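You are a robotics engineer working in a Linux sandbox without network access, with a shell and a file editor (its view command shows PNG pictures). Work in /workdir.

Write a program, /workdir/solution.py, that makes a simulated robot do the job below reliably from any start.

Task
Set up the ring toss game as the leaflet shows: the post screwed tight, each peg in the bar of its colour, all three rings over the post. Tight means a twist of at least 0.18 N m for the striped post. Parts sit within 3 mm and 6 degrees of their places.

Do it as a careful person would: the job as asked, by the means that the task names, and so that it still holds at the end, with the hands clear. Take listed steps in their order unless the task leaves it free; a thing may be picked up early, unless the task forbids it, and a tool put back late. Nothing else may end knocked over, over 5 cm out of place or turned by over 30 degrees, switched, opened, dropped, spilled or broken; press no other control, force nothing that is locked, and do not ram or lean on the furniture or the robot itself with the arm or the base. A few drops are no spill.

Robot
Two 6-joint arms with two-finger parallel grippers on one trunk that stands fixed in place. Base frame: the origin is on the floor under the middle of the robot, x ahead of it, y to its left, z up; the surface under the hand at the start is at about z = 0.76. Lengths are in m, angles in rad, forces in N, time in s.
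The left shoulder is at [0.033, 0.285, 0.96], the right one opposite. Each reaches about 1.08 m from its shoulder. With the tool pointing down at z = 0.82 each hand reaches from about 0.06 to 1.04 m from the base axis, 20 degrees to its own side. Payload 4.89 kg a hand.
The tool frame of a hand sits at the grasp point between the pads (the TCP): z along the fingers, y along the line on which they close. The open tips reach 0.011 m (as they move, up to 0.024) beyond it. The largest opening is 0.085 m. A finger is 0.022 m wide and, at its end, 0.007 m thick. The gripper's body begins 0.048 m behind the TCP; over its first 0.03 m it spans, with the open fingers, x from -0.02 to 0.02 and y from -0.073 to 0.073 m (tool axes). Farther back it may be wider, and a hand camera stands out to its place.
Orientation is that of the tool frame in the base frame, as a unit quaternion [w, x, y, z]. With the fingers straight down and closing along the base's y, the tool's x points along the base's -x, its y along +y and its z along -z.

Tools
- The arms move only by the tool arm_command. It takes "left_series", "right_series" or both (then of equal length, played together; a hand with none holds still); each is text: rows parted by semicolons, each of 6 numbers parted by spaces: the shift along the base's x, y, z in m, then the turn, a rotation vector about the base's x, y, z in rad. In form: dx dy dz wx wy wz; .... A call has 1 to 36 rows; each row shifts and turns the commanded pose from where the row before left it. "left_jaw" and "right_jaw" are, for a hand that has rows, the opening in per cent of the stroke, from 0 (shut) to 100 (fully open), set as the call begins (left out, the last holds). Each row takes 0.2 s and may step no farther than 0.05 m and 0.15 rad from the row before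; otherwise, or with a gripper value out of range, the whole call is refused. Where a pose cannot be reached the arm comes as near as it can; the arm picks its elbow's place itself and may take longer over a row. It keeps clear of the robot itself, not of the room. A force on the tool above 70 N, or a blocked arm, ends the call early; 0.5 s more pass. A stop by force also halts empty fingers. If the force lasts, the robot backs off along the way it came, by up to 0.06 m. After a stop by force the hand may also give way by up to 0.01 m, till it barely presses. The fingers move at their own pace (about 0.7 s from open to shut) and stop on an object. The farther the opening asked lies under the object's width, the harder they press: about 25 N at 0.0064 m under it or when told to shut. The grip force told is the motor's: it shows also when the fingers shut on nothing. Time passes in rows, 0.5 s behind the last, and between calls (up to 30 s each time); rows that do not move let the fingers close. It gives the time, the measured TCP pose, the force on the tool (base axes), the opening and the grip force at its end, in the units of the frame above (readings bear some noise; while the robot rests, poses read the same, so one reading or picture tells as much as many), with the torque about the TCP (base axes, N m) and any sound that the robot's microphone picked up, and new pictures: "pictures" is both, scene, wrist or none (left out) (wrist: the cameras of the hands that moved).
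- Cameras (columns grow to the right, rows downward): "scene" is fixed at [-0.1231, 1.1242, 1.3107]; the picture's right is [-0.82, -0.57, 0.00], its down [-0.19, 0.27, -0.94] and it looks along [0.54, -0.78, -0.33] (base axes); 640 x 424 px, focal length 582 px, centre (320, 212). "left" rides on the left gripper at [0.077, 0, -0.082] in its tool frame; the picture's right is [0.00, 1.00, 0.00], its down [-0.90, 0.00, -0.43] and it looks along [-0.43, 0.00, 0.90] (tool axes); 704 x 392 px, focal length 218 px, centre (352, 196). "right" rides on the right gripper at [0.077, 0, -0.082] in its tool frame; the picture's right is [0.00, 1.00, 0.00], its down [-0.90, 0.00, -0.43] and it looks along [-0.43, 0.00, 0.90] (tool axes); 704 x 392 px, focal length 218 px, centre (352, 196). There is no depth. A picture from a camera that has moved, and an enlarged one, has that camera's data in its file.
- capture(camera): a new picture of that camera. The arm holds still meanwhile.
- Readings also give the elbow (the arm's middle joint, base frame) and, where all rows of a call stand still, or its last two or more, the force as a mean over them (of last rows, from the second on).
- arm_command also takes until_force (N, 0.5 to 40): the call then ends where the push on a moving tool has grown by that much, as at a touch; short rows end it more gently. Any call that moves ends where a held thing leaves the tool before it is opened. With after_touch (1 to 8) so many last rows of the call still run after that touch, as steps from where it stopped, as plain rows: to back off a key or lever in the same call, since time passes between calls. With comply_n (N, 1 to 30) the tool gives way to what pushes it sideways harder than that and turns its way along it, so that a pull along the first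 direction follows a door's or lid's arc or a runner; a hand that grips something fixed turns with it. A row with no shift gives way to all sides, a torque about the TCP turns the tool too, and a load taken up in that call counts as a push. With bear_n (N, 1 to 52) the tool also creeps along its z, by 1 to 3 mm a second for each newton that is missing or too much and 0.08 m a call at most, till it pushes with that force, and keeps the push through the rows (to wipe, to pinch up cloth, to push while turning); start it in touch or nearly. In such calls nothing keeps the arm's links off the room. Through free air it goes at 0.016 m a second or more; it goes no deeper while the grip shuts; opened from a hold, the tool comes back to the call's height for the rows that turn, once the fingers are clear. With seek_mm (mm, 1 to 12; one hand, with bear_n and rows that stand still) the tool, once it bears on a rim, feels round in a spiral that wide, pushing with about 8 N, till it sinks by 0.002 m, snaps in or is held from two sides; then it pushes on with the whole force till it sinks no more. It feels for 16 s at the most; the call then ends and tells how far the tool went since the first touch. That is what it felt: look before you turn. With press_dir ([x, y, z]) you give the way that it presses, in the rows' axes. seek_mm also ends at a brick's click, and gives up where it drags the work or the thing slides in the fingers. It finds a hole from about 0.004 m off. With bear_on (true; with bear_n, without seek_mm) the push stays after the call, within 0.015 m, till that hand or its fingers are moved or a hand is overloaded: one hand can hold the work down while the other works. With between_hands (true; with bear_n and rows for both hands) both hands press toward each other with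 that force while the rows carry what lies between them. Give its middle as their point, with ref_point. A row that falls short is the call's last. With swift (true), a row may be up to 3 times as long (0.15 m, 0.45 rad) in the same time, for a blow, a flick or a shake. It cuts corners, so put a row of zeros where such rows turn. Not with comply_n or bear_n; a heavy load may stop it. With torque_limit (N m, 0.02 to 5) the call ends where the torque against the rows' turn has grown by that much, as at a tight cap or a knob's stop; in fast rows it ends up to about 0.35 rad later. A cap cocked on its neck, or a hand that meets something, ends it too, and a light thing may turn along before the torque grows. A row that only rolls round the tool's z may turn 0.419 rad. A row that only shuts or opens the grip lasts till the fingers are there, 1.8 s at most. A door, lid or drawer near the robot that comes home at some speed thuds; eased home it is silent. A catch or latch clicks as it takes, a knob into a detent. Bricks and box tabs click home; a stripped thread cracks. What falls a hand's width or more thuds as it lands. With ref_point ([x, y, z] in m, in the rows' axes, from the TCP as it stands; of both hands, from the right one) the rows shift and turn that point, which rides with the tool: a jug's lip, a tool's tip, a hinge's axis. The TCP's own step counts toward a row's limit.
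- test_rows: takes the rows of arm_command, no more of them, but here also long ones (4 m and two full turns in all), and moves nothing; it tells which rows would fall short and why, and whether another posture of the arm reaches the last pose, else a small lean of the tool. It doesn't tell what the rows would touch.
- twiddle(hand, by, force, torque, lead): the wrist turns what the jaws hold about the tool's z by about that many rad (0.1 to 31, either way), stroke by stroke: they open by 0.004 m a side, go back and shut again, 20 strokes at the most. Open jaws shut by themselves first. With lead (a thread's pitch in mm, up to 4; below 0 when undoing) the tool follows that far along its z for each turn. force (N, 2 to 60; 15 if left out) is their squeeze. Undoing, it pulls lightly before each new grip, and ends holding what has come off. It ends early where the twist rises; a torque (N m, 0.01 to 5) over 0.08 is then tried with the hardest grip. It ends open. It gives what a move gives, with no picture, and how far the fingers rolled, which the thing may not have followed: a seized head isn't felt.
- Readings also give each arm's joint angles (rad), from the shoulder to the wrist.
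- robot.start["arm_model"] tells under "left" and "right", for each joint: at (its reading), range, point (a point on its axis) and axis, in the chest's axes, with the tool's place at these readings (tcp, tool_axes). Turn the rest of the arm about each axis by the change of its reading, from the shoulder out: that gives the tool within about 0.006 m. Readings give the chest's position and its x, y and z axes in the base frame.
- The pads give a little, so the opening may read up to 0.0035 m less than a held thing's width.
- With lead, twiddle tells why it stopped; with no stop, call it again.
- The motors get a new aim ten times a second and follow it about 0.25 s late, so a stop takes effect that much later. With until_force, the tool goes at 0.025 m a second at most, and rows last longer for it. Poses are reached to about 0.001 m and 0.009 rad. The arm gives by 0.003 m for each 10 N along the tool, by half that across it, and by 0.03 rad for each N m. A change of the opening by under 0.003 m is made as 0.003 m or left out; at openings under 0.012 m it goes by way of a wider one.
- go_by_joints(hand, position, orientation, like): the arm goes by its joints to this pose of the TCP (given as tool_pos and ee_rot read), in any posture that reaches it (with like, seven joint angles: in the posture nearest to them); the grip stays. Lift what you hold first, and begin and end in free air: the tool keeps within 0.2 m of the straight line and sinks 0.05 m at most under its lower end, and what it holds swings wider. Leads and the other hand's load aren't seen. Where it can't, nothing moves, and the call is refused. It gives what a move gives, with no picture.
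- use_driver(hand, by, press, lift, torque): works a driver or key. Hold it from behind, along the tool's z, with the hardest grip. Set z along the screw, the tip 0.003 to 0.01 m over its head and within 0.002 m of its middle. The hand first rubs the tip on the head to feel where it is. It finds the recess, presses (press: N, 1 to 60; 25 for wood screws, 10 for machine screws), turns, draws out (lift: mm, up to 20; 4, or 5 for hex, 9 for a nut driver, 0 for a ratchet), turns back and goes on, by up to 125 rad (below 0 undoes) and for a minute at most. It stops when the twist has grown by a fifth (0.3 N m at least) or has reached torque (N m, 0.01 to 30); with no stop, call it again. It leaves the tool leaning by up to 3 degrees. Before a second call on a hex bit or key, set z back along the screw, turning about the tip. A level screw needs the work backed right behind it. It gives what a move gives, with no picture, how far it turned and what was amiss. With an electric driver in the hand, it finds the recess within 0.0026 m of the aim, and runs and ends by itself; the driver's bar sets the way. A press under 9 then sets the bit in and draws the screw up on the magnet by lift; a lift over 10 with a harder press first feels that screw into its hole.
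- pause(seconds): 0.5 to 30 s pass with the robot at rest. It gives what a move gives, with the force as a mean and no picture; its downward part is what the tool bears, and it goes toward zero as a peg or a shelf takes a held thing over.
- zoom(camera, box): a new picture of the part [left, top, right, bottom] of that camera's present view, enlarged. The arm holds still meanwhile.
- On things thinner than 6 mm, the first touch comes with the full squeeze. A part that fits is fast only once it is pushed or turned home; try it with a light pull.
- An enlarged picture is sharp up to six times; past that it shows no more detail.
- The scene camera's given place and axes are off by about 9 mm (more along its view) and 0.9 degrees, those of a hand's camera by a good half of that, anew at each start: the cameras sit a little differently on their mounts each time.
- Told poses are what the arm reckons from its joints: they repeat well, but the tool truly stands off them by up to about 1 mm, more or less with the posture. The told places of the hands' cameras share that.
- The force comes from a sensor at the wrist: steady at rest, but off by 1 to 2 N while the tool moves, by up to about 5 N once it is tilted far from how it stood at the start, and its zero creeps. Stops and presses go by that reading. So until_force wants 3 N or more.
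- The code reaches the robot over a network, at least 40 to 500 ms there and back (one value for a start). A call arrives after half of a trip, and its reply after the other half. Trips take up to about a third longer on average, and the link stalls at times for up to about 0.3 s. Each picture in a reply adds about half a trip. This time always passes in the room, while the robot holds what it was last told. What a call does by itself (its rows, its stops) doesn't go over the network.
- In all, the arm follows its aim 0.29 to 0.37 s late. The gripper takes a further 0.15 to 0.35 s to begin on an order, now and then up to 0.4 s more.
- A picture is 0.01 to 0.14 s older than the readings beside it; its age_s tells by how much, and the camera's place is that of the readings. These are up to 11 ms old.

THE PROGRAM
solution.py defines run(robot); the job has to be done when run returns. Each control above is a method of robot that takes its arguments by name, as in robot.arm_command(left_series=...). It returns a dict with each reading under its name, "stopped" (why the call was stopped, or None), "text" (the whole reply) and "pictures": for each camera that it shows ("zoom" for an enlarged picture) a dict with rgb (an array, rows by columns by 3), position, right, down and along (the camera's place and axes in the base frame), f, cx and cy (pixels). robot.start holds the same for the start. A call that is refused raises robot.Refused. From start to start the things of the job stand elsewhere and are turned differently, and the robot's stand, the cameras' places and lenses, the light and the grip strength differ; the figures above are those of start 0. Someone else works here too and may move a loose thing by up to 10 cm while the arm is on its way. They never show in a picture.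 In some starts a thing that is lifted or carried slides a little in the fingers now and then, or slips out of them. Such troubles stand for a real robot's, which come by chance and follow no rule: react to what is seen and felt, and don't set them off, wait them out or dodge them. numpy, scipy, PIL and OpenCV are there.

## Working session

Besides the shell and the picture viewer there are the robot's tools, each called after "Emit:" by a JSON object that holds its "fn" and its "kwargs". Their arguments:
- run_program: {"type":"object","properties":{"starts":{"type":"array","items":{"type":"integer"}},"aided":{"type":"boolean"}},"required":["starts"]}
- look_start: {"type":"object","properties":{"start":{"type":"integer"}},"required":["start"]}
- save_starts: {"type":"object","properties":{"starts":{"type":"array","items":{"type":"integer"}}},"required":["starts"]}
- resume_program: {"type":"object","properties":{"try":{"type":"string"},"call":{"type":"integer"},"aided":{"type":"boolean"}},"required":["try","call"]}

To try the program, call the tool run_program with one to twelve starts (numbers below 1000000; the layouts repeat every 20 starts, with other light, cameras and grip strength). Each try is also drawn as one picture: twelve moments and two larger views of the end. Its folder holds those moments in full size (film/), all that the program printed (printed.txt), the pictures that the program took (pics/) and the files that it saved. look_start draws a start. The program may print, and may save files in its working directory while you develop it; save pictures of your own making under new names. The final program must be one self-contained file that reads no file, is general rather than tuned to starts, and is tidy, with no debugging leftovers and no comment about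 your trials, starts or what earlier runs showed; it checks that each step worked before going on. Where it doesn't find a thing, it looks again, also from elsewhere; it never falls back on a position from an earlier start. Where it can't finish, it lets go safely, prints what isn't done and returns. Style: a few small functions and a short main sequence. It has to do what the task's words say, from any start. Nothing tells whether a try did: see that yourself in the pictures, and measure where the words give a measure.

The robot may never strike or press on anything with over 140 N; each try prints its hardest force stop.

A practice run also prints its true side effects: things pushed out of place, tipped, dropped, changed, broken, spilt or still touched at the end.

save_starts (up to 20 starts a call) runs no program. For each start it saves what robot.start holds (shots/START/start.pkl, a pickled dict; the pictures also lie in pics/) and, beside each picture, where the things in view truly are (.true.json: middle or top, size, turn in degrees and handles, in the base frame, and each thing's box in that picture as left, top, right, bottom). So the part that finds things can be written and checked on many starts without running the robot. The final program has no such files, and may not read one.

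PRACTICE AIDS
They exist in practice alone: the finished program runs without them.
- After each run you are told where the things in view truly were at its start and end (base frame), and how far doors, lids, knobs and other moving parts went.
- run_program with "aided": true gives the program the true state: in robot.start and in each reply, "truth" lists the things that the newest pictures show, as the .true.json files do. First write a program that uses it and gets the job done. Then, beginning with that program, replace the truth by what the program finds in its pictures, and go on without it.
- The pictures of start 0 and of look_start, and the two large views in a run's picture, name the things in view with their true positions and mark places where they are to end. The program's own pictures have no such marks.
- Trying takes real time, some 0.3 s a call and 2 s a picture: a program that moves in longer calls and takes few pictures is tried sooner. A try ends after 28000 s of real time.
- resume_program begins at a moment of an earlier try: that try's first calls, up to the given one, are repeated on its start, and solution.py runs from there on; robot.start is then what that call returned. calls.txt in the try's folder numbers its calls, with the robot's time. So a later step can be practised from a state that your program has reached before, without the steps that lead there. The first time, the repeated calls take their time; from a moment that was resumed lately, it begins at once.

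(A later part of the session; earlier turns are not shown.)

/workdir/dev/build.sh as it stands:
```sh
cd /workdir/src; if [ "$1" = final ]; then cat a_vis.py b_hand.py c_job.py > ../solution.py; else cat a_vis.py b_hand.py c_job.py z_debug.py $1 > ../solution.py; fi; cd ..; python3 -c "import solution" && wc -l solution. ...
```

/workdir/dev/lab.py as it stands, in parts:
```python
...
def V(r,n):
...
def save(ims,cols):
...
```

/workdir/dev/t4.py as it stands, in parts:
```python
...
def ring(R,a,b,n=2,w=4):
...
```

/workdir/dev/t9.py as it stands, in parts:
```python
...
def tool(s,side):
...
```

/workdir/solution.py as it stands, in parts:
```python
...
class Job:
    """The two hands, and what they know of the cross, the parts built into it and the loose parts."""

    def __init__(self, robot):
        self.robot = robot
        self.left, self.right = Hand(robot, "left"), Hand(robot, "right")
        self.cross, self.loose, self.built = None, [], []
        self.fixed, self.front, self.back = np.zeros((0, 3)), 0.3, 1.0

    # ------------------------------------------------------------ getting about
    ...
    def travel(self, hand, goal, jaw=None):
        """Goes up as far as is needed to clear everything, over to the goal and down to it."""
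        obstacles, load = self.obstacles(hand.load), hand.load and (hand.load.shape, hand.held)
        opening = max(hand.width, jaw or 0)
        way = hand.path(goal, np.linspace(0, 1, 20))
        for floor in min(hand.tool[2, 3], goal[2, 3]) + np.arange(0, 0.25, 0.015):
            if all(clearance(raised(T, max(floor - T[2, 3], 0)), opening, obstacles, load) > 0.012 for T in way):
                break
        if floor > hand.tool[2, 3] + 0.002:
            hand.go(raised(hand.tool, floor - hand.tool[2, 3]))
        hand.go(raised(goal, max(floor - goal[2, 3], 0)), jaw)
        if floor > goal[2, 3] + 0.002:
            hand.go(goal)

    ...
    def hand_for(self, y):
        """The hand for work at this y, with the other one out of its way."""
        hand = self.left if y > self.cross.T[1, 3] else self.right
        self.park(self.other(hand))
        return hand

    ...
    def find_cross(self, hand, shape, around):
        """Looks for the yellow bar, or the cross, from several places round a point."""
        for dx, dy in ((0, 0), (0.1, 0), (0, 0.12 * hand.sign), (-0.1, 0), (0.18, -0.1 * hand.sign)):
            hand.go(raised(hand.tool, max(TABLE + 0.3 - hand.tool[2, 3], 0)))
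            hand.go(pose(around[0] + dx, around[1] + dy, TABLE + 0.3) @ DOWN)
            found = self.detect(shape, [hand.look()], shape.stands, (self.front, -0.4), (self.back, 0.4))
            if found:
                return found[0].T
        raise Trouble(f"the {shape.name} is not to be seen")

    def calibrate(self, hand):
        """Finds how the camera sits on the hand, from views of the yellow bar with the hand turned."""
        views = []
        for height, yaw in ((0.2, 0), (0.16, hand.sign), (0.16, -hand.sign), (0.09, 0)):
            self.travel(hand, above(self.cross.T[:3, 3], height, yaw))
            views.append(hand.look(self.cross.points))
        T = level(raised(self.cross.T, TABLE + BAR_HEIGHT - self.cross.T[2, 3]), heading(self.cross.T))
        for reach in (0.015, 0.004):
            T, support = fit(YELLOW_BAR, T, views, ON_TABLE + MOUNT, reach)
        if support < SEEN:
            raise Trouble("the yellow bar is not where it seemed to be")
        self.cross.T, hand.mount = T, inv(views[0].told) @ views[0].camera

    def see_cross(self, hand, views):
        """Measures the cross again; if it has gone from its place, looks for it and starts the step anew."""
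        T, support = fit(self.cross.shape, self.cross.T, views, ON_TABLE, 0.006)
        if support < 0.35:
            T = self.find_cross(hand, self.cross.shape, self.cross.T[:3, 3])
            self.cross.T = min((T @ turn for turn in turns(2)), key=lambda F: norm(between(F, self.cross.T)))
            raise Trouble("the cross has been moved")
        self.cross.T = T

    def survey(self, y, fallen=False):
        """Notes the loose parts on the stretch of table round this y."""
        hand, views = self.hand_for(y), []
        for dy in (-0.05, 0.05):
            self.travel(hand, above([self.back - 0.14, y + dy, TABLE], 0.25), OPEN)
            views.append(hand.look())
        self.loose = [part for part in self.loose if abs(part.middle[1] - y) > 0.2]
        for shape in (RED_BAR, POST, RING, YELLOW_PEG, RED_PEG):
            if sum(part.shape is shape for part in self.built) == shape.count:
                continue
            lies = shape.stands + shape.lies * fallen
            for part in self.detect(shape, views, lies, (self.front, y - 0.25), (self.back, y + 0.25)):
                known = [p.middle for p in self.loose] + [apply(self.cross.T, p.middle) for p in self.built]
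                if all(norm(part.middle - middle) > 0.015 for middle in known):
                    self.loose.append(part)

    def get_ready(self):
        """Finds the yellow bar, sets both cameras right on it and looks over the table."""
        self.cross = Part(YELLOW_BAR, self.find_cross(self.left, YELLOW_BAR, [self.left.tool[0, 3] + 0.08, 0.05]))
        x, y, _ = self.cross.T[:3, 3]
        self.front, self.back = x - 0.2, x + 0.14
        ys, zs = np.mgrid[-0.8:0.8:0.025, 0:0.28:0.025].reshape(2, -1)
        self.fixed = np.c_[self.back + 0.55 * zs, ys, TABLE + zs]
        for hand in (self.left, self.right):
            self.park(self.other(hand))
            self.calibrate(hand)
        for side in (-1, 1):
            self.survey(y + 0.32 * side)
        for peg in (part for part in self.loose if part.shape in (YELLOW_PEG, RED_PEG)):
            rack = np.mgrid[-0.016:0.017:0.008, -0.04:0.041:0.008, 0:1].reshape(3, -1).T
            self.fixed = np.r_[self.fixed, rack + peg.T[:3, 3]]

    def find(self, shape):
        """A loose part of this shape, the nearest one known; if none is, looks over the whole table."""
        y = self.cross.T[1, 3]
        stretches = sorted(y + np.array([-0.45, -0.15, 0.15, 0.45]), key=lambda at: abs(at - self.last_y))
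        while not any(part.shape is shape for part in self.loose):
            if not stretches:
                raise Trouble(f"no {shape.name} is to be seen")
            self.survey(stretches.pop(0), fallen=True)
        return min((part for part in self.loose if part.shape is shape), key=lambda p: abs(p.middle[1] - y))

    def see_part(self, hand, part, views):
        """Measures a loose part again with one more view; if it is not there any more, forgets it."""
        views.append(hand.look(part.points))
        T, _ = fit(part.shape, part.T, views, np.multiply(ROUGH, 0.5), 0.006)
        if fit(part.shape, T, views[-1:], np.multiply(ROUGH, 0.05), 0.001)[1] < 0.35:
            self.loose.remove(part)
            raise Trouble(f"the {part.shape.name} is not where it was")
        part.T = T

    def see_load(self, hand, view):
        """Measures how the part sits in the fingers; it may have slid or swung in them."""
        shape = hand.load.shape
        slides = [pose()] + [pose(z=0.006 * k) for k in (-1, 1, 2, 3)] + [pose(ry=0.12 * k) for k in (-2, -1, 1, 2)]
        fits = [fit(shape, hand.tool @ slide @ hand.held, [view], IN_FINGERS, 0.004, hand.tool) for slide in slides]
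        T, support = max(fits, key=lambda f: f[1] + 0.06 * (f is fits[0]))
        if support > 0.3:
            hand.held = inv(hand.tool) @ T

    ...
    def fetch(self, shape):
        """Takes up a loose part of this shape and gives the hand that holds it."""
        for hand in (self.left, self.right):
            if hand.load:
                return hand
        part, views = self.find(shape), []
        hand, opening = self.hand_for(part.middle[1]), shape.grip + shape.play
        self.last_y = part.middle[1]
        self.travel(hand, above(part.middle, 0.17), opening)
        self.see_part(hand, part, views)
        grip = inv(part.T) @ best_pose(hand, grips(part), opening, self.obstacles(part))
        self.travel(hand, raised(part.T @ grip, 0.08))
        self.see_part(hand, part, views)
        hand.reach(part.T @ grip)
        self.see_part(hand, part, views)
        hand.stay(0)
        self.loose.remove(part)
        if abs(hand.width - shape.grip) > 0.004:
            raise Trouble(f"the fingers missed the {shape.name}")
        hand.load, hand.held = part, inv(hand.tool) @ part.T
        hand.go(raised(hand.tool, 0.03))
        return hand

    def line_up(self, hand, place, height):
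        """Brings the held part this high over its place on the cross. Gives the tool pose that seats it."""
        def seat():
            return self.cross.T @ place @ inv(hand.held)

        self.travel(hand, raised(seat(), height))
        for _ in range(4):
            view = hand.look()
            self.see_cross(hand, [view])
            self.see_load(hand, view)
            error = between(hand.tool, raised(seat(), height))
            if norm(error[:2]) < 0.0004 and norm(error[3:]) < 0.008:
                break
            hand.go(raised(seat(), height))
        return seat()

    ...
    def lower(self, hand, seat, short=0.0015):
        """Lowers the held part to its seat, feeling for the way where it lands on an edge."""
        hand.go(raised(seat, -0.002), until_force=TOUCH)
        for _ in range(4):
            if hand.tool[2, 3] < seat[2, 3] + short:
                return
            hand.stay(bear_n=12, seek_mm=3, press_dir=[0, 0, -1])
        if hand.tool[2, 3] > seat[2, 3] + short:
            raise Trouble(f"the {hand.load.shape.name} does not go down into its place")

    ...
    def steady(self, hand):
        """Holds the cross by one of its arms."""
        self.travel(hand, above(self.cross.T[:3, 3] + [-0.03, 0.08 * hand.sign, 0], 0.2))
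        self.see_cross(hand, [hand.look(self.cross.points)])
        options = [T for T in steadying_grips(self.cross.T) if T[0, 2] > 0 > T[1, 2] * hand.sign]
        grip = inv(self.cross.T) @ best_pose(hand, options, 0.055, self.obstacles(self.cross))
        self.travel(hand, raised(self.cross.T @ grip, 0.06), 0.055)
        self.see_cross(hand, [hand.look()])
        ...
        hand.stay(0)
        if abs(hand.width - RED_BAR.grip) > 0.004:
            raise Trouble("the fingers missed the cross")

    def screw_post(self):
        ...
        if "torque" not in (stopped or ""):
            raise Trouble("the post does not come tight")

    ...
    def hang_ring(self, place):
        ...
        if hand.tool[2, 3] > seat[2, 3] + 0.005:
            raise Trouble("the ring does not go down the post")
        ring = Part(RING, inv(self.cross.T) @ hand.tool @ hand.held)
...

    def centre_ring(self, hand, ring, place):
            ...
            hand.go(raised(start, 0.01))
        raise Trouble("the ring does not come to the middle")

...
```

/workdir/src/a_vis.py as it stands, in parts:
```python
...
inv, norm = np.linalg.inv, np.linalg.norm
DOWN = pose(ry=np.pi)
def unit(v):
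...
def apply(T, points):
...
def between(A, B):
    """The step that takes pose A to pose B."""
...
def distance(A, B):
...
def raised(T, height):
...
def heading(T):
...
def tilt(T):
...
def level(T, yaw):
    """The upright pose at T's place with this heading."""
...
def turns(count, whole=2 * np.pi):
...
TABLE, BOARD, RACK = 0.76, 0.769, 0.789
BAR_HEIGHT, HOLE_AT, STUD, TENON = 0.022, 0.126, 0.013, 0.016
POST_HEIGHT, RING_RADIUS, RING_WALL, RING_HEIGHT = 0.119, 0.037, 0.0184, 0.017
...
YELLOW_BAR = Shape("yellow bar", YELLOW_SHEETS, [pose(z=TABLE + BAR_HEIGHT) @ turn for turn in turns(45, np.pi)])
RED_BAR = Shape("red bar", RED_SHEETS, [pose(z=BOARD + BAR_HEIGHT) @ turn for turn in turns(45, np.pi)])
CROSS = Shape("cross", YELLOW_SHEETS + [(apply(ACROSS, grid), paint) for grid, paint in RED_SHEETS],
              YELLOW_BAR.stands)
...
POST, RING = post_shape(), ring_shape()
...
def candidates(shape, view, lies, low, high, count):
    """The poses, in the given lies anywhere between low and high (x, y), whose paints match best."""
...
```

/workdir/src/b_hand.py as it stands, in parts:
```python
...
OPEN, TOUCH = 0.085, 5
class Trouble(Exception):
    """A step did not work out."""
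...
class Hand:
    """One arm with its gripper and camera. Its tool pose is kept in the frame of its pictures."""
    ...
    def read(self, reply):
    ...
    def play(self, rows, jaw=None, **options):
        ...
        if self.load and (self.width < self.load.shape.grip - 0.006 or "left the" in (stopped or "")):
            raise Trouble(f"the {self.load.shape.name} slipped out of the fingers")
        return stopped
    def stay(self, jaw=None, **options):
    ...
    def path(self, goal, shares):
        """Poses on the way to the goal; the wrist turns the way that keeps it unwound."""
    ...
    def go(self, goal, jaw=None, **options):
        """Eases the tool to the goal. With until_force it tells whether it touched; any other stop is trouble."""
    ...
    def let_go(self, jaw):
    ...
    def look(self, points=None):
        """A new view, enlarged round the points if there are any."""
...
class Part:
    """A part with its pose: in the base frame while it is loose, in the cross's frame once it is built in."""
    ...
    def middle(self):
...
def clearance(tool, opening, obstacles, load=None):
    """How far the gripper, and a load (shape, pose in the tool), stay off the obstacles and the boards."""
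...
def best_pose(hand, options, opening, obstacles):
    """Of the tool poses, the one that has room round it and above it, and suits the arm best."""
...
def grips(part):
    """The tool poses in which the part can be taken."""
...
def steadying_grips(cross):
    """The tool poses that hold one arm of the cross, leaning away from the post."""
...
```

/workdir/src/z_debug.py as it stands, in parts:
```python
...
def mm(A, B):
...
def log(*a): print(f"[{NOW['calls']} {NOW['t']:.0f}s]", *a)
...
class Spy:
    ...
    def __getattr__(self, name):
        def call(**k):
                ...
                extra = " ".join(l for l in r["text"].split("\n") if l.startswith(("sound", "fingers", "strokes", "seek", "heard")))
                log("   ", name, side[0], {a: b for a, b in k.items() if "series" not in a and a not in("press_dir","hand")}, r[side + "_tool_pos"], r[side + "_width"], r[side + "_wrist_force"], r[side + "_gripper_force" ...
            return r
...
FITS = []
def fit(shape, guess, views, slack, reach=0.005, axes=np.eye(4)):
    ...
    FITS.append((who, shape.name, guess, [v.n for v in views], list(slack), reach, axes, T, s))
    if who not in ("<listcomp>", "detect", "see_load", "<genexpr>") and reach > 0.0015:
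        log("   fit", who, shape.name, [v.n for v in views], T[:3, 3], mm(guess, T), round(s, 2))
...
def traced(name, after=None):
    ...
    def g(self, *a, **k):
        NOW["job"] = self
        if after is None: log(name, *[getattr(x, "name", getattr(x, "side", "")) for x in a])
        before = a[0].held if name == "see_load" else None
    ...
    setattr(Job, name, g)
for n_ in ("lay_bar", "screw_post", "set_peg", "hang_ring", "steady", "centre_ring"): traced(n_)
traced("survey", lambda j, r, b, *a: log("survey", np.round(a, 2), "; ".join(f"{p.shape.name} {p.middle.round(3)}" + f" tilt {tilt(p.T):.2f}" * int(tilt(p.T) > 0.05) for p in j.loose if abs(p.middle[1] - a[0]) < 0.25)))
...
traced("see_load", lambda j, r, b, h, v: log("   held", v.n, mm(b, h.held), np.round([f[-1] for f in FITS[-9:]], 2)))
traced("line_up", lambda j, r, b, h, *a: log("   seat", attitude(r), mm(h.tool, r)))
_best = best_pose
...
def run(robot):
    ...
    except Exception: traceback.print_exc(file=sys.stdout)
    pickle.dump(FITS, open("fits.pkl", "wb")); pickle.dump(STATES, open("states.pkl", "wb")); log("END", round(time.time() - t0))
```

Emit:
{"fn": "resume_program", "kwargs": {"try": "010_start3", "call": 101, "aided": true}}

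```text
start 3: the program ran to its end; ended at 402 s after 21 calls; force stops 0; side effects: toss peg is still touched; picture: runs/011_start3/film.png
truly, at the start (base frame, m): yellow base bar middle [0.732, -0.024, 0.777], turned 81.0 degrees; red cross bar middle [0.748, 0.306, 0.78], turned -45.0 degrees; red peg middle [0.672, -0.234, 0.818], turned -93.0 degrees; yellow peg middle [0.668, -0.3, 0.818], turned -93.0 degrees; yellow peg middle [0.665, -0.366, 0.818], turned -93.0 degrees; red peg middle [0.661, -0.432, 0.818], turned -93.0 degrees; lifebuoy ring middle [0.808, 0.385, 0.777], turned -87.0 degrees; lifebuoy ring middle [0.795, -0.274, 0.777], turned -73.0 degrees; lifebuoy ring middle [0.772, -0.447, 0.777], turned 23.0 degrees; striped post middle [0.686, 0.233, 0.828], turned -87.0 degrees; peg board middle [0.751, -0.337, 0.774], turned -93.0 degrees; bar board middle [0.748, 0.306, 0.771], turned -87.0 degrees
truly, at the end (base frame, m): yellow base bar middle [0.733, -0.024, 0.778], turned 81.0 degrees; red cross bar middle [0.733, -0.024, 0.771], turned 36.0 degrees; red peg middle [0.672, -0.234, 0.818], turned -93.0 degrees; yellow peg middle [0.806, -0.127, 0.811], turned -141.0 degrees; yellow peg middle [0.665, -0.366, 0.818], turned -93.0 degrees; red peg middle [0.661, -0.432, 0.818], turned -93.0 degrees; lifebuoy ring middle [0.808, 0.385, 0.777], turned -87.0 degrees; lifebuoy ring middle [0.795, -0.274, 0.777], turned -73.0 degrees; lifebuoy ring middle [0.772, -0.447, 0.777], turned 23.0 degrees; striped post middle [0.733, -0.024, 0.841], turned -137.0 degrees; peg board middle [0.751, -0.337, 0.774], turned -93.0 degrees; ring toss leaflet middle [1.02, -0.02, 0.893], turned -90.0 degrees; bar board middle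 [0.748, 0.306, 0.771], turned -87.0 degrees; striped menu card middle [0.977, -0.454, 0.799], turned -121.0 degrees; wrapped lifebuoy biscuit middle [1.117, -0.387, 0.831], turned -122.0 degrees; long woven basket middle [1.086, -0.436, 0.797], turned -121.0 degrees
 1.1 -0.   0.3 -0. ] [0.69 0.41 0.56 0.4  0.24 0.3  0.51 0.49 0.39]
[6 390s] bear 4 peg in hole frame [ 0.3 -0.8 13.4  0.   0.   0. ] tilt 0.01036342850511979 [-0.001  -0.0001  0.0416]
[6 390s]    truth yellow base bar [0.732, -0.024, 0.778] 80.0 0
[6 390s]    truth yellow peg [0.806, -0.127, 0.826] -141.0 0
[7 393s]     arm_command r {'bear_n': 8} [0.8054, -0.1258, 0.8273] 0.02 [0.1, -0.2, 0.7] 21.9  
[8 393s]    fit see_cross cross [5] [ 0.732  -0.0221  0.782 ] [ 0.  -0.  -0.1  0.   0.   0.2] 0.63
[8 393s]    held 5 [-0.5  0.   0.5  0.   0.2  0. ] [0.62 0.38 0.49 0.33 0.29 0.3  0.45 0.39 0.38]
[8 393s] bear 8 peg in hole frame [ 0.5 -0.8  2.9  0.   0.   0. ] tilt 0.008554216709744497 [-0.0015 -0.0001  0.0422]
[8 393s]    truth yellow base bar [0.732, -0.024, 0.778] 80.0 0
[8 393s]    truth yellow peg [0.806, -0.127, 0.816] -141.0 0
[9 396s]     arm_command r {'bear_n': 12} [0.8056, -0.1257, 0.8227] 0.02 [-2.8, -1.0, 11.9] 22.0  
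[10 396s]    fit see_cross cross [6] [ 0.7322 -0.0221  0.7822] [ 0.2  0.   0.2  0.   0.  -0. ] 0.63
[10 396s]    held 6 [-0.1  0.   0.2 -0.   0.3  0. ] [0.49 0.33 0.36 0.37 0.33 0.27 0.35 0.5  0.37]
[10 396s] bear 12 peg in hole frame [ 0.7 -0.7 -1.9  0.   0.   0. ] tilt 0.014657161372280724 [-0.0016 -0.      0.0424]
[10 396s]    truth yellow base bar [0.732, -0.024, 0.778] 80.0 0
[10 396s]    truth yellow peg [0.806, -0.127, 0.811] -141.0 0
[11 398s]     arm_command r {'bear_n': 16} [0.8059, -0.1256, 0.8226] 0.02 [-3.6, -1.4, 15.7] 21.9  
[12 398s]    fit see_cross cross [7] [ 0.7322 -0.0221  0.7822] [ 0.1 -0.  -0.1  0.  -0.   0.1] 0.62
[12 398s]    held 7 [-0.2 -0.   0.2 -0.   0.2 -0. ] [0.54 0.32 0.37 0.35 0.31 0.32 0.38 0.46 0.36]
[12 398s] bear 16 peg in hole frame [ 0.9 -0.7 -2.1  0.   0.   0. ] tilt 0.013912671783539306 [-0.0018 -0.0001  0.0426]
[12 398s]    truth yellow base bar [0.733, -0.024, 0.778] 81.0 0
[12 398s]    truth yellow peg [0.806, -0.127, 0.811] -141.0 0
[13 401s]     arm_command r {'bear_n': 20} [0.8064, -0.1257, 0.8204] 0.02 [-2.5, -0.1, 16.7] 21.6  
[14 401s]    fit see_cross cross [8] [ 0.7321 -0.0221  0.782 ] [-0.1 -0.1 -0.2  0.  -0.   0. ] 0.61
[14 401s]    held 8 [-0.4  0.  -1.5  0.   0.4  0. ] [0.43 0.32 0.34 0.27 0.31 0.33 0.37 0.36 0.33]
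[14 401s] bear 20 peg in hole frame [ 2.1 -0.6 -3.   0.   0.   0. ] tilt 0.016873958372016516 [-0.0021 -0.      0.0411]
[14 401s]    truth yellow base bar [0.733, -0.024, 0.778] 81.0 0
[14 401s]    truth yellow peg [0.806, -0.127, 0.811] -141.0 0
[14 401s] END 46
```

```bash
cd /workdir; head -16 runs/011_start3/printed.txt | cut -c1-220; cd dev; python3 - <<'E'
from lab import *
ims=[]
for n in (2,3,4,6):
    v=V(11,n); ims.append(cv2.resize(v.raw[150:392,280:430,::-1],None,fx=2.3,fy=2.3,interpolation=cv2.INTER_CUBIC))
save(ims,4)
E
```

```text
[1 0s]    fit see_cross cross [1] [ 0.7316 -0.0221  0.7822] [-0.2 -0.2 -0.   0.  -0.  -0.2] 0.72
[1 0s]    held 1 [-0.1  0.1 -0.5  0.  -0.1  0. ] [0.6  0.51 0.56 0.34 0.21 0.3  0.44 0.42 0.21]
[2 0s]    fit see_cross cross [2] [ 0.7316 -0.022   0.7822] [ 0.   0.1 -0.   0.  -0.  -0. ] 0.71
[2 0s]    held 2 [ 0.   0.  -0.1  0.  -0.1  0. ] [0.6  0.51 0.6  0.34 0.23 0.33 0.4  0.41 0.18]
[2 0s] hover peg in hole frame [-0.5 -0.3 24.7  0.   0.   0. ] tilt 0.0 [-0.0001  0.0001  0.0394]
[2 0s]    truth yellow base bar [0.732, -0.024, 0.778] 80.0 0
[2 0s]    truth yellow peg [0.806, -0.127, 0.835] -141.0 0
[3 388s]     arm_command r {'until_force': 5} [0.8056, -0.1257, 0.8374] 0.02 [-0.8, -0.9, 0.9] 21.6 stopped in row 2 (right hand): the force on the tool changed by as much as was asked; the commanded pose now l 
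[4 388s]    fit see_cross cross [3] [ 0.7318 -0.0221  0.7821] [ 0.2 -0.1 -0.   0.  -0.   0.1] 0.69
[4 388s]    held 3 [-0.8 -0.1  1.1 -0.  -0.2 -0. ] [0.65 0.52 0.56 0.43 0.29 0.27 0.46 0.48 0.22]
[4 388s] touch peg in hole frame [ 0.4 -0.5 14.9  0.   0.   0. ] tilt 0.013860248793022526 [-0.0008  0.      0.0406]
[4 388s]    truth yellow base bar [0.732, -0.024, 0.778] 80.0 0
[4 388s]    truth yellow peg [0.806, -0.127, 0.826] -141.0 0
[5 390s]     arm_command r {'bear_n': 4} [0.8056, -0.1258, 0.8372] 0.02 [-0.8, -0.8, 3.5] 21.6  
[6 390s]    fit see_cross cross [4] [ 0.7319 -0.0221  0.7821] [ 0.1  0.  -0.   0.   0.  -0. ] 0.68
[6 390s]    held 4 [-0.1 -0.1  1.1 -0.   0.3 -0. ] [0.69 0.41 0.56 0.4  0.24 0.3  0.51 0.49 0.39]
```

View /workdir/dev/a.png

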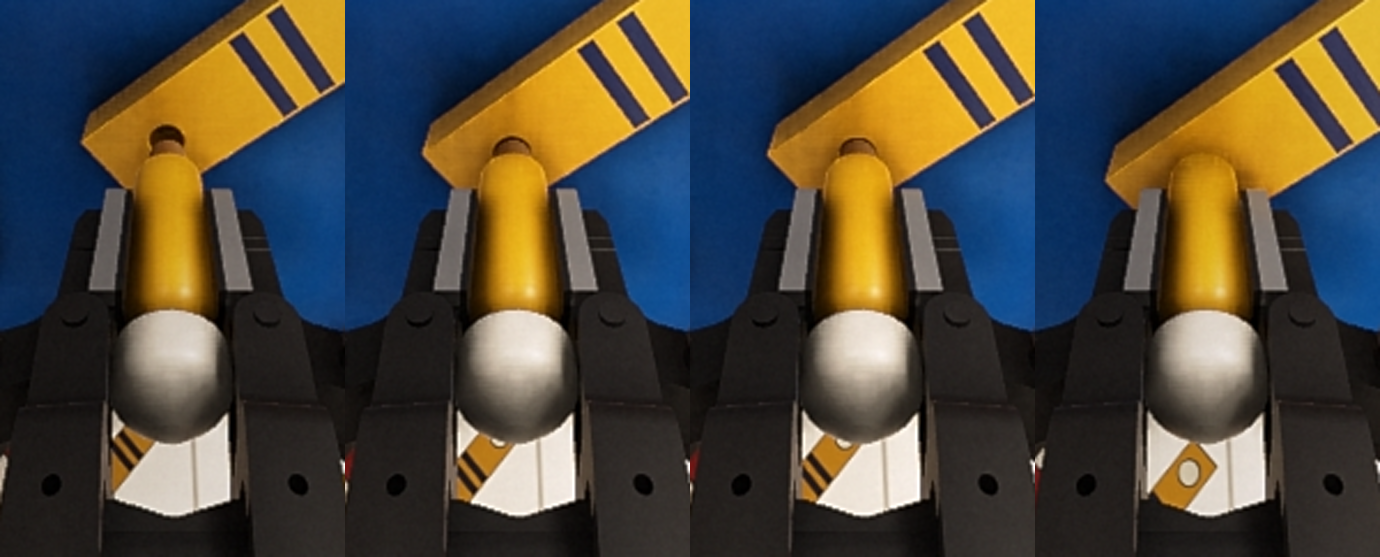

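```bash
cd /workdir/src; cat > c_job.py <<'E'


# ---------------------------------------------------------------- the job

ROUGH = np.array([0.01, 0.01, 0.01, 0.1, 0.1, 0.1])
LEVEL = np.array([0.005, 0.005, 0.005, 0.002, 0.002, 0.05])
ON_TABLE = np.array([0.01, 0.01, 0.001, 0.002, 0.002, 0.05])
IN_FINGERS = np.array([0.001, 0.0005, 0.002, 0.003, 0.01, 0.003])
MOUNT = np.array([0.005, 0.005, 0.01, 0.01, 0.01, 0.01])
SEEN, GLIMPSED = 0.5, 0.35
TIGHT = 0.28


def above(point, height, yaw=0.0):
    return pose(point[0], point[1], point[2] + height, rz=yaw) @ DOWN


def refine(shape, guess, views):
    """Fits a part whose pose is roughly known; one that stands nearly level is taken to stand level."""
    T, support = fit(shape, guess, views, ROUGH / 2, 0.006)
    return fit(shape, level(T, heading(T)), views, LEVEL, 0.003) if tilt(T) < 0.05 else (T, support)


def detect(shape, views, lies, low, high):
    """The poses between low and high (x, y) in which the views show this shape, the surest first."""
    fits = [fit(shape, guess, views, ROUGH, 0.006) for view in views for guess in candidates(shape, view, lies, low, high, 4)]
    return [T for T, support in sorted(fits, key=lambda f: -f[1]) if support > SEEN]


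class Job:
    """The two hands, and what they know of the cross, the parts built into it and the loose parts."""

    def __init__(self, robot):
        self.robot = robot
        self.left, self.right = self.hands = Hand(robot, "left"), Hand(robot, "right")
        self.cross, self.loose, self.built = None, [], []
        self.fixed, self.front, self.back, self.last_y = np.zeros((0, 3)), 0.3, 1.0, 0.0

    # ------------------------------------------------------------ getting about

    def obstacles(self, without=None):
        points = [part.points for part in [self.cross, *self.loose] if part is not without]
        points += [apply(self.cross.T, part.points) for part in self.built if part is not without]
        return np.concatenate([self.fixed, *points])

    def travel(self, hand, goal, jaw=None):
        """Goes up as far as is needed to clear everything, over to the goal and down to it."""
        obstacles, load = self.obstacles(), hand.load and (hand.load.shape, hand.held)
        opening, way = max(hand.width, jaw or 0), hand.path(goal, np.linspace(0, 1, 20))
        for floor in min(hand.tool[2, 3], goal[2, 3]) + np.arange(0, 0.25, 0.015):
            if all(clearance(raised(T, max(floor - T[2, 3], 0)), opening, obstacles, load) > 0.012 for T in way):
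                break
        if goal[2, 3] < TABLE + 0.17:
            floor = max(floor, min(hand.tool[2, 3], goal[2, 3] + 0.04))
        if floor > hand.tool[2, 3] + 0.002:
            hand.go(raised(hand.tool, floor - hand.tool[2, 3]))
        hand.go(raised(goal, max(floor - goal[2, 3], 0)), jaw)
        if floor > goal[2, 3] + 0.002:
            hand.reach(goal)

    def park(self, hand):
        x, y, _ = self.cross.T[:3, 3]
        rest = above([x - 0.12, y + 0.45 * hand.sign, TABLE], 0.3)
        if distance(hand.tool, rest) > 0.1:
            self.travel(hand, rest, OPEN)

    def other(self, hand):
        return self.right if hand is self.left else self.left

    def hand_for(self, y):
        """The hand for work at this y, with the other one out of its way."""
        nearest = min(self.hands, key=lambda hand: abs(hand.tool[1, 3] - y))
        hand = nearest if abs(y - self.cross.T[1, 3]) < 0.13 else self.hands[int(y < self.cross.T[1, 3])]
        self.park(self.other(hand))
        return hand

    # ------------------------------------------------------------ finding and measuring

    def find_cross(self, hand, shape, x, y):
        """Looks for the yellow bar, or the cross, from several places round x, y."""
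        for dx, dy in ((0, 0), (0.1, 0), (0, 0.12 * hand.sign), (-0.1, 0), (0.18, -0.1 * hand.sign)):
            hand.go(raised(hand.tool, max(TABLE + 0.3 - hand.tool[2, 3], 0)))
            hand.go(above([x + dx, y + dy, TABLE], 0.3))
            for T in detect(shape, [hand.look()], shape.stands, (self.front, -0.4), (self.back, 0.4)):
                return level(raised(T, TABLE + BAR_HEIGHT - T[2, 3]), heading(T))
        raise Trouble(f"the {shape.name} is not to be seen")

    def calibrate(self, hand):
        """Finds how the camera sits on the hand, from views of the yellow bar with the hand turned."""
        views, T = [], self.cross.T
        for height, yaw in ((0.2, 0), (0.16, hand.sign), (0.16, -hand.sign), (0.09, 0)):
            self.travel(hand, above(T[:3, 3], height, yaw))
            views.append(hand.look(self.cross.points))
        for reach in (0.015, 0.004):
            T, support = fit(YELLOW_BAR, T, views, np.r_[ON_TABLE, MOUNT], reach)
        if support < 0.7:
            raise Trouble("the yellow bar is not where it seemed to be")
        self.cross.T, hand.mount = T, inv(views[0].told) @ views[0].camera

    def see_cross(self, hand, views):
        """Measures the cross again; if it has gone from its place, looks for it and starts the step anew."""
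        T, support = fit(self.cross.shape, self.cross.T, views, ON_TABLE, 0.006)
        if support < GLIMPSED:
            T = self.find_cross(hand, self.cross.shape, *self.cross.T[:2, 3])
            self.cross.T = min((T @ turn for turn in turns(2)), key=lambda F: norm(between(F, self.cross.T)))
            raise Trouble("the cross has been moved")
        self.cross.T = T

    def survey(self, y, fallen=False):
        """Notes the loose parts on the stretch of table round this y."""
        hand, views = self.hand_for(y), []
        for dy in (-0.05, 0.05):
            self.travel(hand, above([self.back - 0.14, y + dy, TABLE], 0.25), OPEN)
            views.append(hand.look())
        self.loose = [part for part in self.loose if abs(part.middle[1] - y) > 0.2]
        for shape in (RED_BAR, POST, RING, YELLOW_PEG, RED_PEG):
            if sum(part.shape is shape for part in self.built) == shape.count:
                continue
            for T in detect(shape, views, shape.stands + shape.lies * fallen, (self.front, y - 0.25), (self.back, y + 0.25)):
                known = [part.middle for part in self.loose] + [apply(self.cross.T, part.middle) for part in self.built]
                if all(norm(apply(T, shape.middle) - middle) > 0.015 for middle in known):
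                    self.loose.append(Part(shape, T))

    def get_ready(self):
        """Finds the yellow bar, sets both cameras right on it and looks over the table."""
        self.cross = Part(YELLOW_BAR, self.find_cross(self.left, YELLOW_BAR, self.left.tool[0, 3] + 0.08, 0.05))
        x, y, _ = self.cross.T[:3, 3]
        self.front, self.back = x - 0.2, x + 0.14
        ys, zs = np.mgrid[-0.8:0.8:0.025, 0:0.28:0.025].reshape(2, -1)
        self.fixed = np.c_[self.back + 0.55 * zs, ys, TABLE + zs]
        for hand in self.hands:
            self.park(self.other(hand))
            self.calibrate(hand)
        for side in (-1, 1):
            self.survey(y + 0.32 * side)
        rack = np.mgrid[-0.016:0.017:0.008, -0.04:0.041:0.008, 0:1].reshape(3, -1).T
        self.fixed = np.concatenate([self.fixed] + [rack + part.T[:3, 3] for part in self.loose if "peg" in part.shape.name])

    def find(self, shape):
        """The nearest loose part of this shape; if none is known, looks over the whole table for one."""
        y = self.cross.T[1, 3]
        stretches = sorted(y + np.array([-0.45, -0.15, 0.15, 0.45]), key=lambda at: abs(at - self.last_y))
        while not any(part.shape is shape for part in self.loose):
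            if not stretches:
                raise Trouble(f"no {shape.name} is to be seen")
            self.survey(stretches.pop(0), fallen=True)
        return min((part for part in self.loose if part.shape is shape), key=lambda part: abs(part.middle[1] - y))

    def see_part(self, hand, part, views):
        """Measures a loose part again with one more view; if it is not there any more, forgets it."""
        views.append(hand.look(part.points))
        T, _ = refine(part.shape, part.T, views)
        if fit(part.shape, T, views[-1:], ROUGH / 10, 0.0015)[1] < GLIMPSED:
            self.loose.remove(part)
            raise Trouble(f"the {part.shape.name} is not where it was")
        part.T = T

    def see_load(self, hand, view):
        """Measures how the part sits in the fingers; it may have slid or swung in them."""
        shape = hand.load.shape
        slides = [pose()] + [pose(z=0.006 * k) for k in (-1, 1, 2, 3)] + [pose(ry=0.12 * k) for k in (-2, -1, 1, 2)]
        fits = [fit(shape, hand.tool @ slide @ hand.taken, [view], IN_FINGERS, 0.004, hand.tool) for slide in slides]
        T, support = max(fits, key=lambda f: f[1] + 0.06 * (f is fits[0]))
        if support > GLIMPSED:
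            hand.held = inv(hand.tool) @ T

    def inspect(self, part):
        """Looks from two sides at a part's place. Gives its pose on the cross, or takes it off the list of built parts."""
        place, views = apply(self.cross.T, part.T[:3, 3]), []
        hand = self.hand_for(place[1])
        points = np.r_[apply(self.cross.T, part.points), self.cross.points]
        for yaw in (0.7, -0.7):
            self.travel(hand, above([*place[:2], TABLE], 0.19, yaw))
            views.append(hand.look(points[norm(points[:, :2] - place[:2], axis=1) < 0.1]))
        self.see_cross(hand, views)
        guesses = [self.cross.T @ part.T]
        if part.shape is RING:
            lies = [pose(z=place[2]) @ turn for turn in turns(18, np.pi / 2)]
            guesses += candidates(RING, views[0], lies, place[:2] - 0.018, place[:2] + 0.018, 2)
        T, support = max((refine(part.shape, guess, views) for guess in guesses), key=lambda f: f[1])
        if support < GLIMPSED:
            self.built.remove(part)
            raise Trouble(f"the {part.shape.name} is not in its place")
        return inv(self.cross.T) @ T

    def check(self, part):
        """Makes sure that a part sits in its place; if it does not, it counts as loose again."""
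        T = self.inspect(part)
        if distance(T, part.T) > 0.0025 or tilt(T) > 0.08:
            self.built.remove(part)
            self.loose.append(Part(part.shape, self.cross.T @ T))
            raise Trouble(f"the {part.shape.name} does not sit well")

    # ------------------------------------------------------------ taking and setting down

    def fetch(self, shape):
        """Takes up a loose part of this shape, unless a hand has one already. Gives the hand that holds it."""
        for hand in self.hands:
            if hand.load:
                return hand
        part, views = self.find(shape), []
        hand, opening = self.hand_for(part.middle[1]), shape.grip + shape.play
        self.travel(hand, above(part.middle, 0.17), opening)
        self.see_part(hand, part, views)
        grip = inv(part.T) @ best_pose(hand, grips(part), opening, self.obstacles(part))
        self.travel(hand, raised(part.T @ grip, 0.07))
        self.see_part(hand, part, views)
        hand.reach(part.T @ grip)
        self.see_part(hand, part, views)
        hand.stay(0)
        self.loose.remove(part)
        if abs(hand.width - shape.grip) > 0.004:
            raise Trouble(f"the fingers missed the {shape.name}")
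        hand.load = part
        hand.held = hand.taken = inv(hand.tool) @ part.T
        hand.go(raised(hand.tool, 0.03))
        return hand

    def line_up(self, hand, place, height):
        """Brings the held part this high over its place on the cross. Gives the tool pose that seats it."""
        def seat():
            return self.cross.T @ place @ inv(hand.held)

        self.travel(hand, raised(seat(), height))
        for _ in range(4):
            view = hand.look()
            self.see_cross(hand, [view])
            self.see_load(hand, view)
            error = between(hand.tool, raised(seat(), height))
            if norm(error[:2]) < 0.0006 and norm(error[3:]) < 0.01:
                break
            hand.go(raised(seat(), height))
        return seat()

    def spun(self, hand, place, count):
        """The place, turned about its axis in whichever of so many ways suits the hand best."""
        options = [self.cross.T @ place @ turn @ inv(hand.held) for turn in turns(count)]
        opening = hand.load.shape.grip + hand.load.shape.play / 2
        return inv(self.cross.T) @ best_pose(hand, options, opening, self.obstacles()) @ hand.held

    def lower(self, hand, seat, short, feels):
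        """Lowers the held part till it is at most this short of its seat, feeling for the way where it lands on an edge."""
        hand.go(raised(seat, -0.002), until_force=TOUCH)
        for feel in feels:
            if hand.tool[2, 3] > seat[2, 3] + short:
                hand.stay(bear_n=10, press_dir=[0, 0, -1], **feel)
        if hand.tool[2, 3] > seat[2, 3] + short:
            raise Trouble(f"the {hand.load.shape.name} does not go down into its place")

    def release(self, hand, part):
        hand.let_go(part.shape.grip + part.shape.play)
        self.built.append(part)
        hand.go(raised(hand.tool, 0.05))

    # ------------------------------------------------------------ the leaflet's steps

    def lay_bar(self, bar):
        if bar not in self.built:
            hand = self.fetch(RED_BAR)
            seat = self.line_up(hand, self.spun(hand, bar.T, 2), 0.03)
            self.lower(hand, seat, 0.003, [dict(seek_mm=2)] * 3)
            self.release(hand, bar)
        self.check(bar)
        self.cross.shape = CROSS

    def steady(self, hand):
        """Holds the cross by one of its arms."""
        self.travel(hand, above(self.cross.T[:3, 3] + [-0.03, 0.08 * hand.sign, 0], 0.2))
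        self.see_cross(hand, [hand.look(self.cross.points)])
        options = [T for T in steadying_grips(self.cross.T) if T[0, 2] > 0 > T[1, 2] * hand.sign]
        grip = inv(self.cross.T) @ best_pose(hand, options, 0.055, self.obstacles(self.cross))
        self.travel(hand, raised(self.cross.T @ grip, 0.04), 0.055)
        self.see_cross(hand, [hand.look()])
        hand.reach(self.cross.T @ grip)
        hand.stay(0)
        if abs(hand.width - RED_BAR.grip) > 0.004:
            raise Trouble("the fingers missed the cross")

    def screw_post(self, post):
        hand = self.fetch(POST)
        helper = self.other(hand)
        self.steady(helper)
        seat = self.line_up(hand, self.spun(hand, post.T, 24), STUD + 0.007)
        self.lower(hand, seat, STUD - 0.002, [{}, dict(seek_mm=2)])
        hand.load = None
        for _ in range(6):
            stopped = hand.read(self.robot.twiddle(hand=hand.side, by=20, force=20, torque=TIGHT, lead=1.25))
            if stopped:
                break
        self.built.append(post)
        hand.go(raised(hand.tool, 0.07))
        helper.let_go(0.055)
        helper.go(raised(helper.tool, 0.05))
        self.check(post)
        if "torque" not in (stopped or ""):
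            raise Trouble("the post does not come tight")

    def set_peg(self, peg):
        if peg not in self.built:
            hand = self.fetch(peg.shape)
            seat = self.line_up(hand, self.spun(hand, peg.T, 24), TENON + 0.007)
            self.lower(hand, seat, TENON - 0.006, [{}, dict(seek_mm=2)])
            hand.stay(bear_n=13, press_dir=[0, 0, -1])
            self.release(hand, peg)
        self.check(peg)

    def hang_ring(self, ring):
        if ring not in self.built:
            hand = self.fetch(RING)
            aside = pose(*0.006 * unit(inv(hand.held)[:3, 3] * [1, 1, 0]))
            place = self.spun(hand, ring.T, 48) @ aside
            seat = self.line_up(hand, place, POST_HEIGHT + 0.02 - place[2, 3])
            hand.go(raised(seat, -0.001), until_force=TOUCH)
            if hand.tool[2, 3] > seat[2, 3] + 0.005:
                raise Trouble("the ring does not go down the post")
            hand.let_go(0.025)
            hand.go(hand.tool @ pose(z=-0.03))
            ring.T = level(ring.T, heading(place))
            self.built.append(ring)
        for _ in range(5):
            T = self.inspect(ring)
            if distance(T, ring.T) < 0.0018:
                return
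            self.push_ring(ring, T)
        raise Trouble("the ring does not come to the middle")

    def push_ring(self, ring, T):
        """Pushes a ring that lies at T with the fingertips, till the post stands in its middle."""
        hand = self.hand_for(self.cross.T[1, 3])
        side = level(ring.T, np.arctan2(T[1, 3], T[0, 3]))
        tips = side @ pose(0.0445, 0, 0.002, ry=0.3) @ pose(0.011, 0, 0.024)
        options = [self.cross.T @ tips @ turn @ DOWN for turn in turns(2)]
        end = inv(self.cross.T) @ best_pose(hand, options, 0.025, self.obstacles(ring))
        start = pose(*side[:3, 0] * (norm(T[:2, 3]) + 0.005)) @ end
        self.travel(hand, raised(self.cross.T @ start, 0.03), 0.025)
        self.see_cross(hand, [hand.look()])
        hand.reach(self.cross.T @ start)
        hand.go(self.cross.T @ end, until_force=TOUCH)
        hand.go(raised(self.cross.T @ start, 0.005))

    def recover(self):
        """Frees the empty hands and looks again at the stretch of table where the trouble was."""
        for hand in self.hands:
            if hand.load:
                continue
            if hand.tool[2, 3] < TABLE + 0.15:
                hand.let_go(min(hand.width + 0.015, OPEN))
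                hand.go(raised(hand.tool, 0.06))
        if self.cross and not any(hand.load for hand in self.hands):
            self.survey(self.last_y, fallen=True)

    def attempt(self, step, *arguments):
        for tries_left in range(5, -1, -1):
            try:
                return step(*arguments)
            except Trouble as trouble:
                if not tries_left:
                    raise
                print(f"Trying again, as {trouble}.")
                self.last_y = min(self.hands, key=lambda hand: hand.tool[2, 3]).tool[1, 3]
                self.recover()


def run(robot):
    job = Job(robot)
    job.attempt(job.get_ready)
    for step, part in plan(job):
        job.attempt(step, part)
    for hand in job.hands:
        job.park(hand)


def plan(job):
    steps = [(job.lay_bar, Part(RED_BAR, ACROSS)), (job.screw_post, Part(POST, pose()))]
    steps += [(job.set_peg, Part(shape, arm @ pose(along)))
              for shape, arm in ((YELLOW_PEG, pose()), (RED_PEG, ACROSS)) for along in (-HOLE_AT, HOLE_AT)]
    return steps + [(job.hang_ring, Part(RING, pose(z=(k + 0.5) * RING_HEIGHT))) for k in range(3)]
E
python3 - <<'E'
s=open('b_hand.py').read()
s=s.replace('''            raise Trouble(f"the {self.load.shape.name} slipped out of the fingers")''','''            lost, self.load = self.load, None
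            raise Trouble(f"the {lost.shape.name} slipped out of the fingers")''')
open('b_hand.py','w').write(s)
s=open('z_debug.py').read()
s=s.replace('"steady", "centre_ring")','"steady", "push_ring")')
s=s.replace('''traced("line_up",''','''traced("inspect", lambda j, r, b, p: log("   INSPECT", p.shape.name, mm(level(p.T, heading(r)), r), np.round([f[-1] for f in FITS[-6:] if f[1] == p.shape.name], 2)))
traced("see_part", lambda j, r, b, h, p, vs: log("   part", p.shape.name, vs[-1].n, p.T[:3, 3], round(tilt(p.T), 2), np.round([f[-1] for f in FITS[-2:]], 2)))
traced("line_up",''')
s=s.replace('''("<listcomp>", "detect", "see_load", "<genexpr>")''','''("<listcomp>", "detect", "see_load", "<genexpr>", "refine")''')
s=s.replace('''[getattr(x, "name", getattr(x, "side", "")) for x in a]''','''[getattr(getattr(x, "shape", 0), "name", getattr(x, "side", "")) for x in a]''')
s=s.replace('''(r["stopped"] or "")[:110]''','''(r["stopped"] or "").replace("the force on the tool changed by as much as was asked; the commanded pose now lies on the row's line, as far along as the tool got", "TOUCH").replace("stopped in ", "")[:130]''')
s=s.replace('''    pickle.dump(FITS,''','''    print("\\n" * 2 + "." * 2500)
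    pickle.dump(FITS,''')
open('z_debug.py','w').write(s)
E
sh /workdir/dev/build.sh
```

```text
989 solution.py
```

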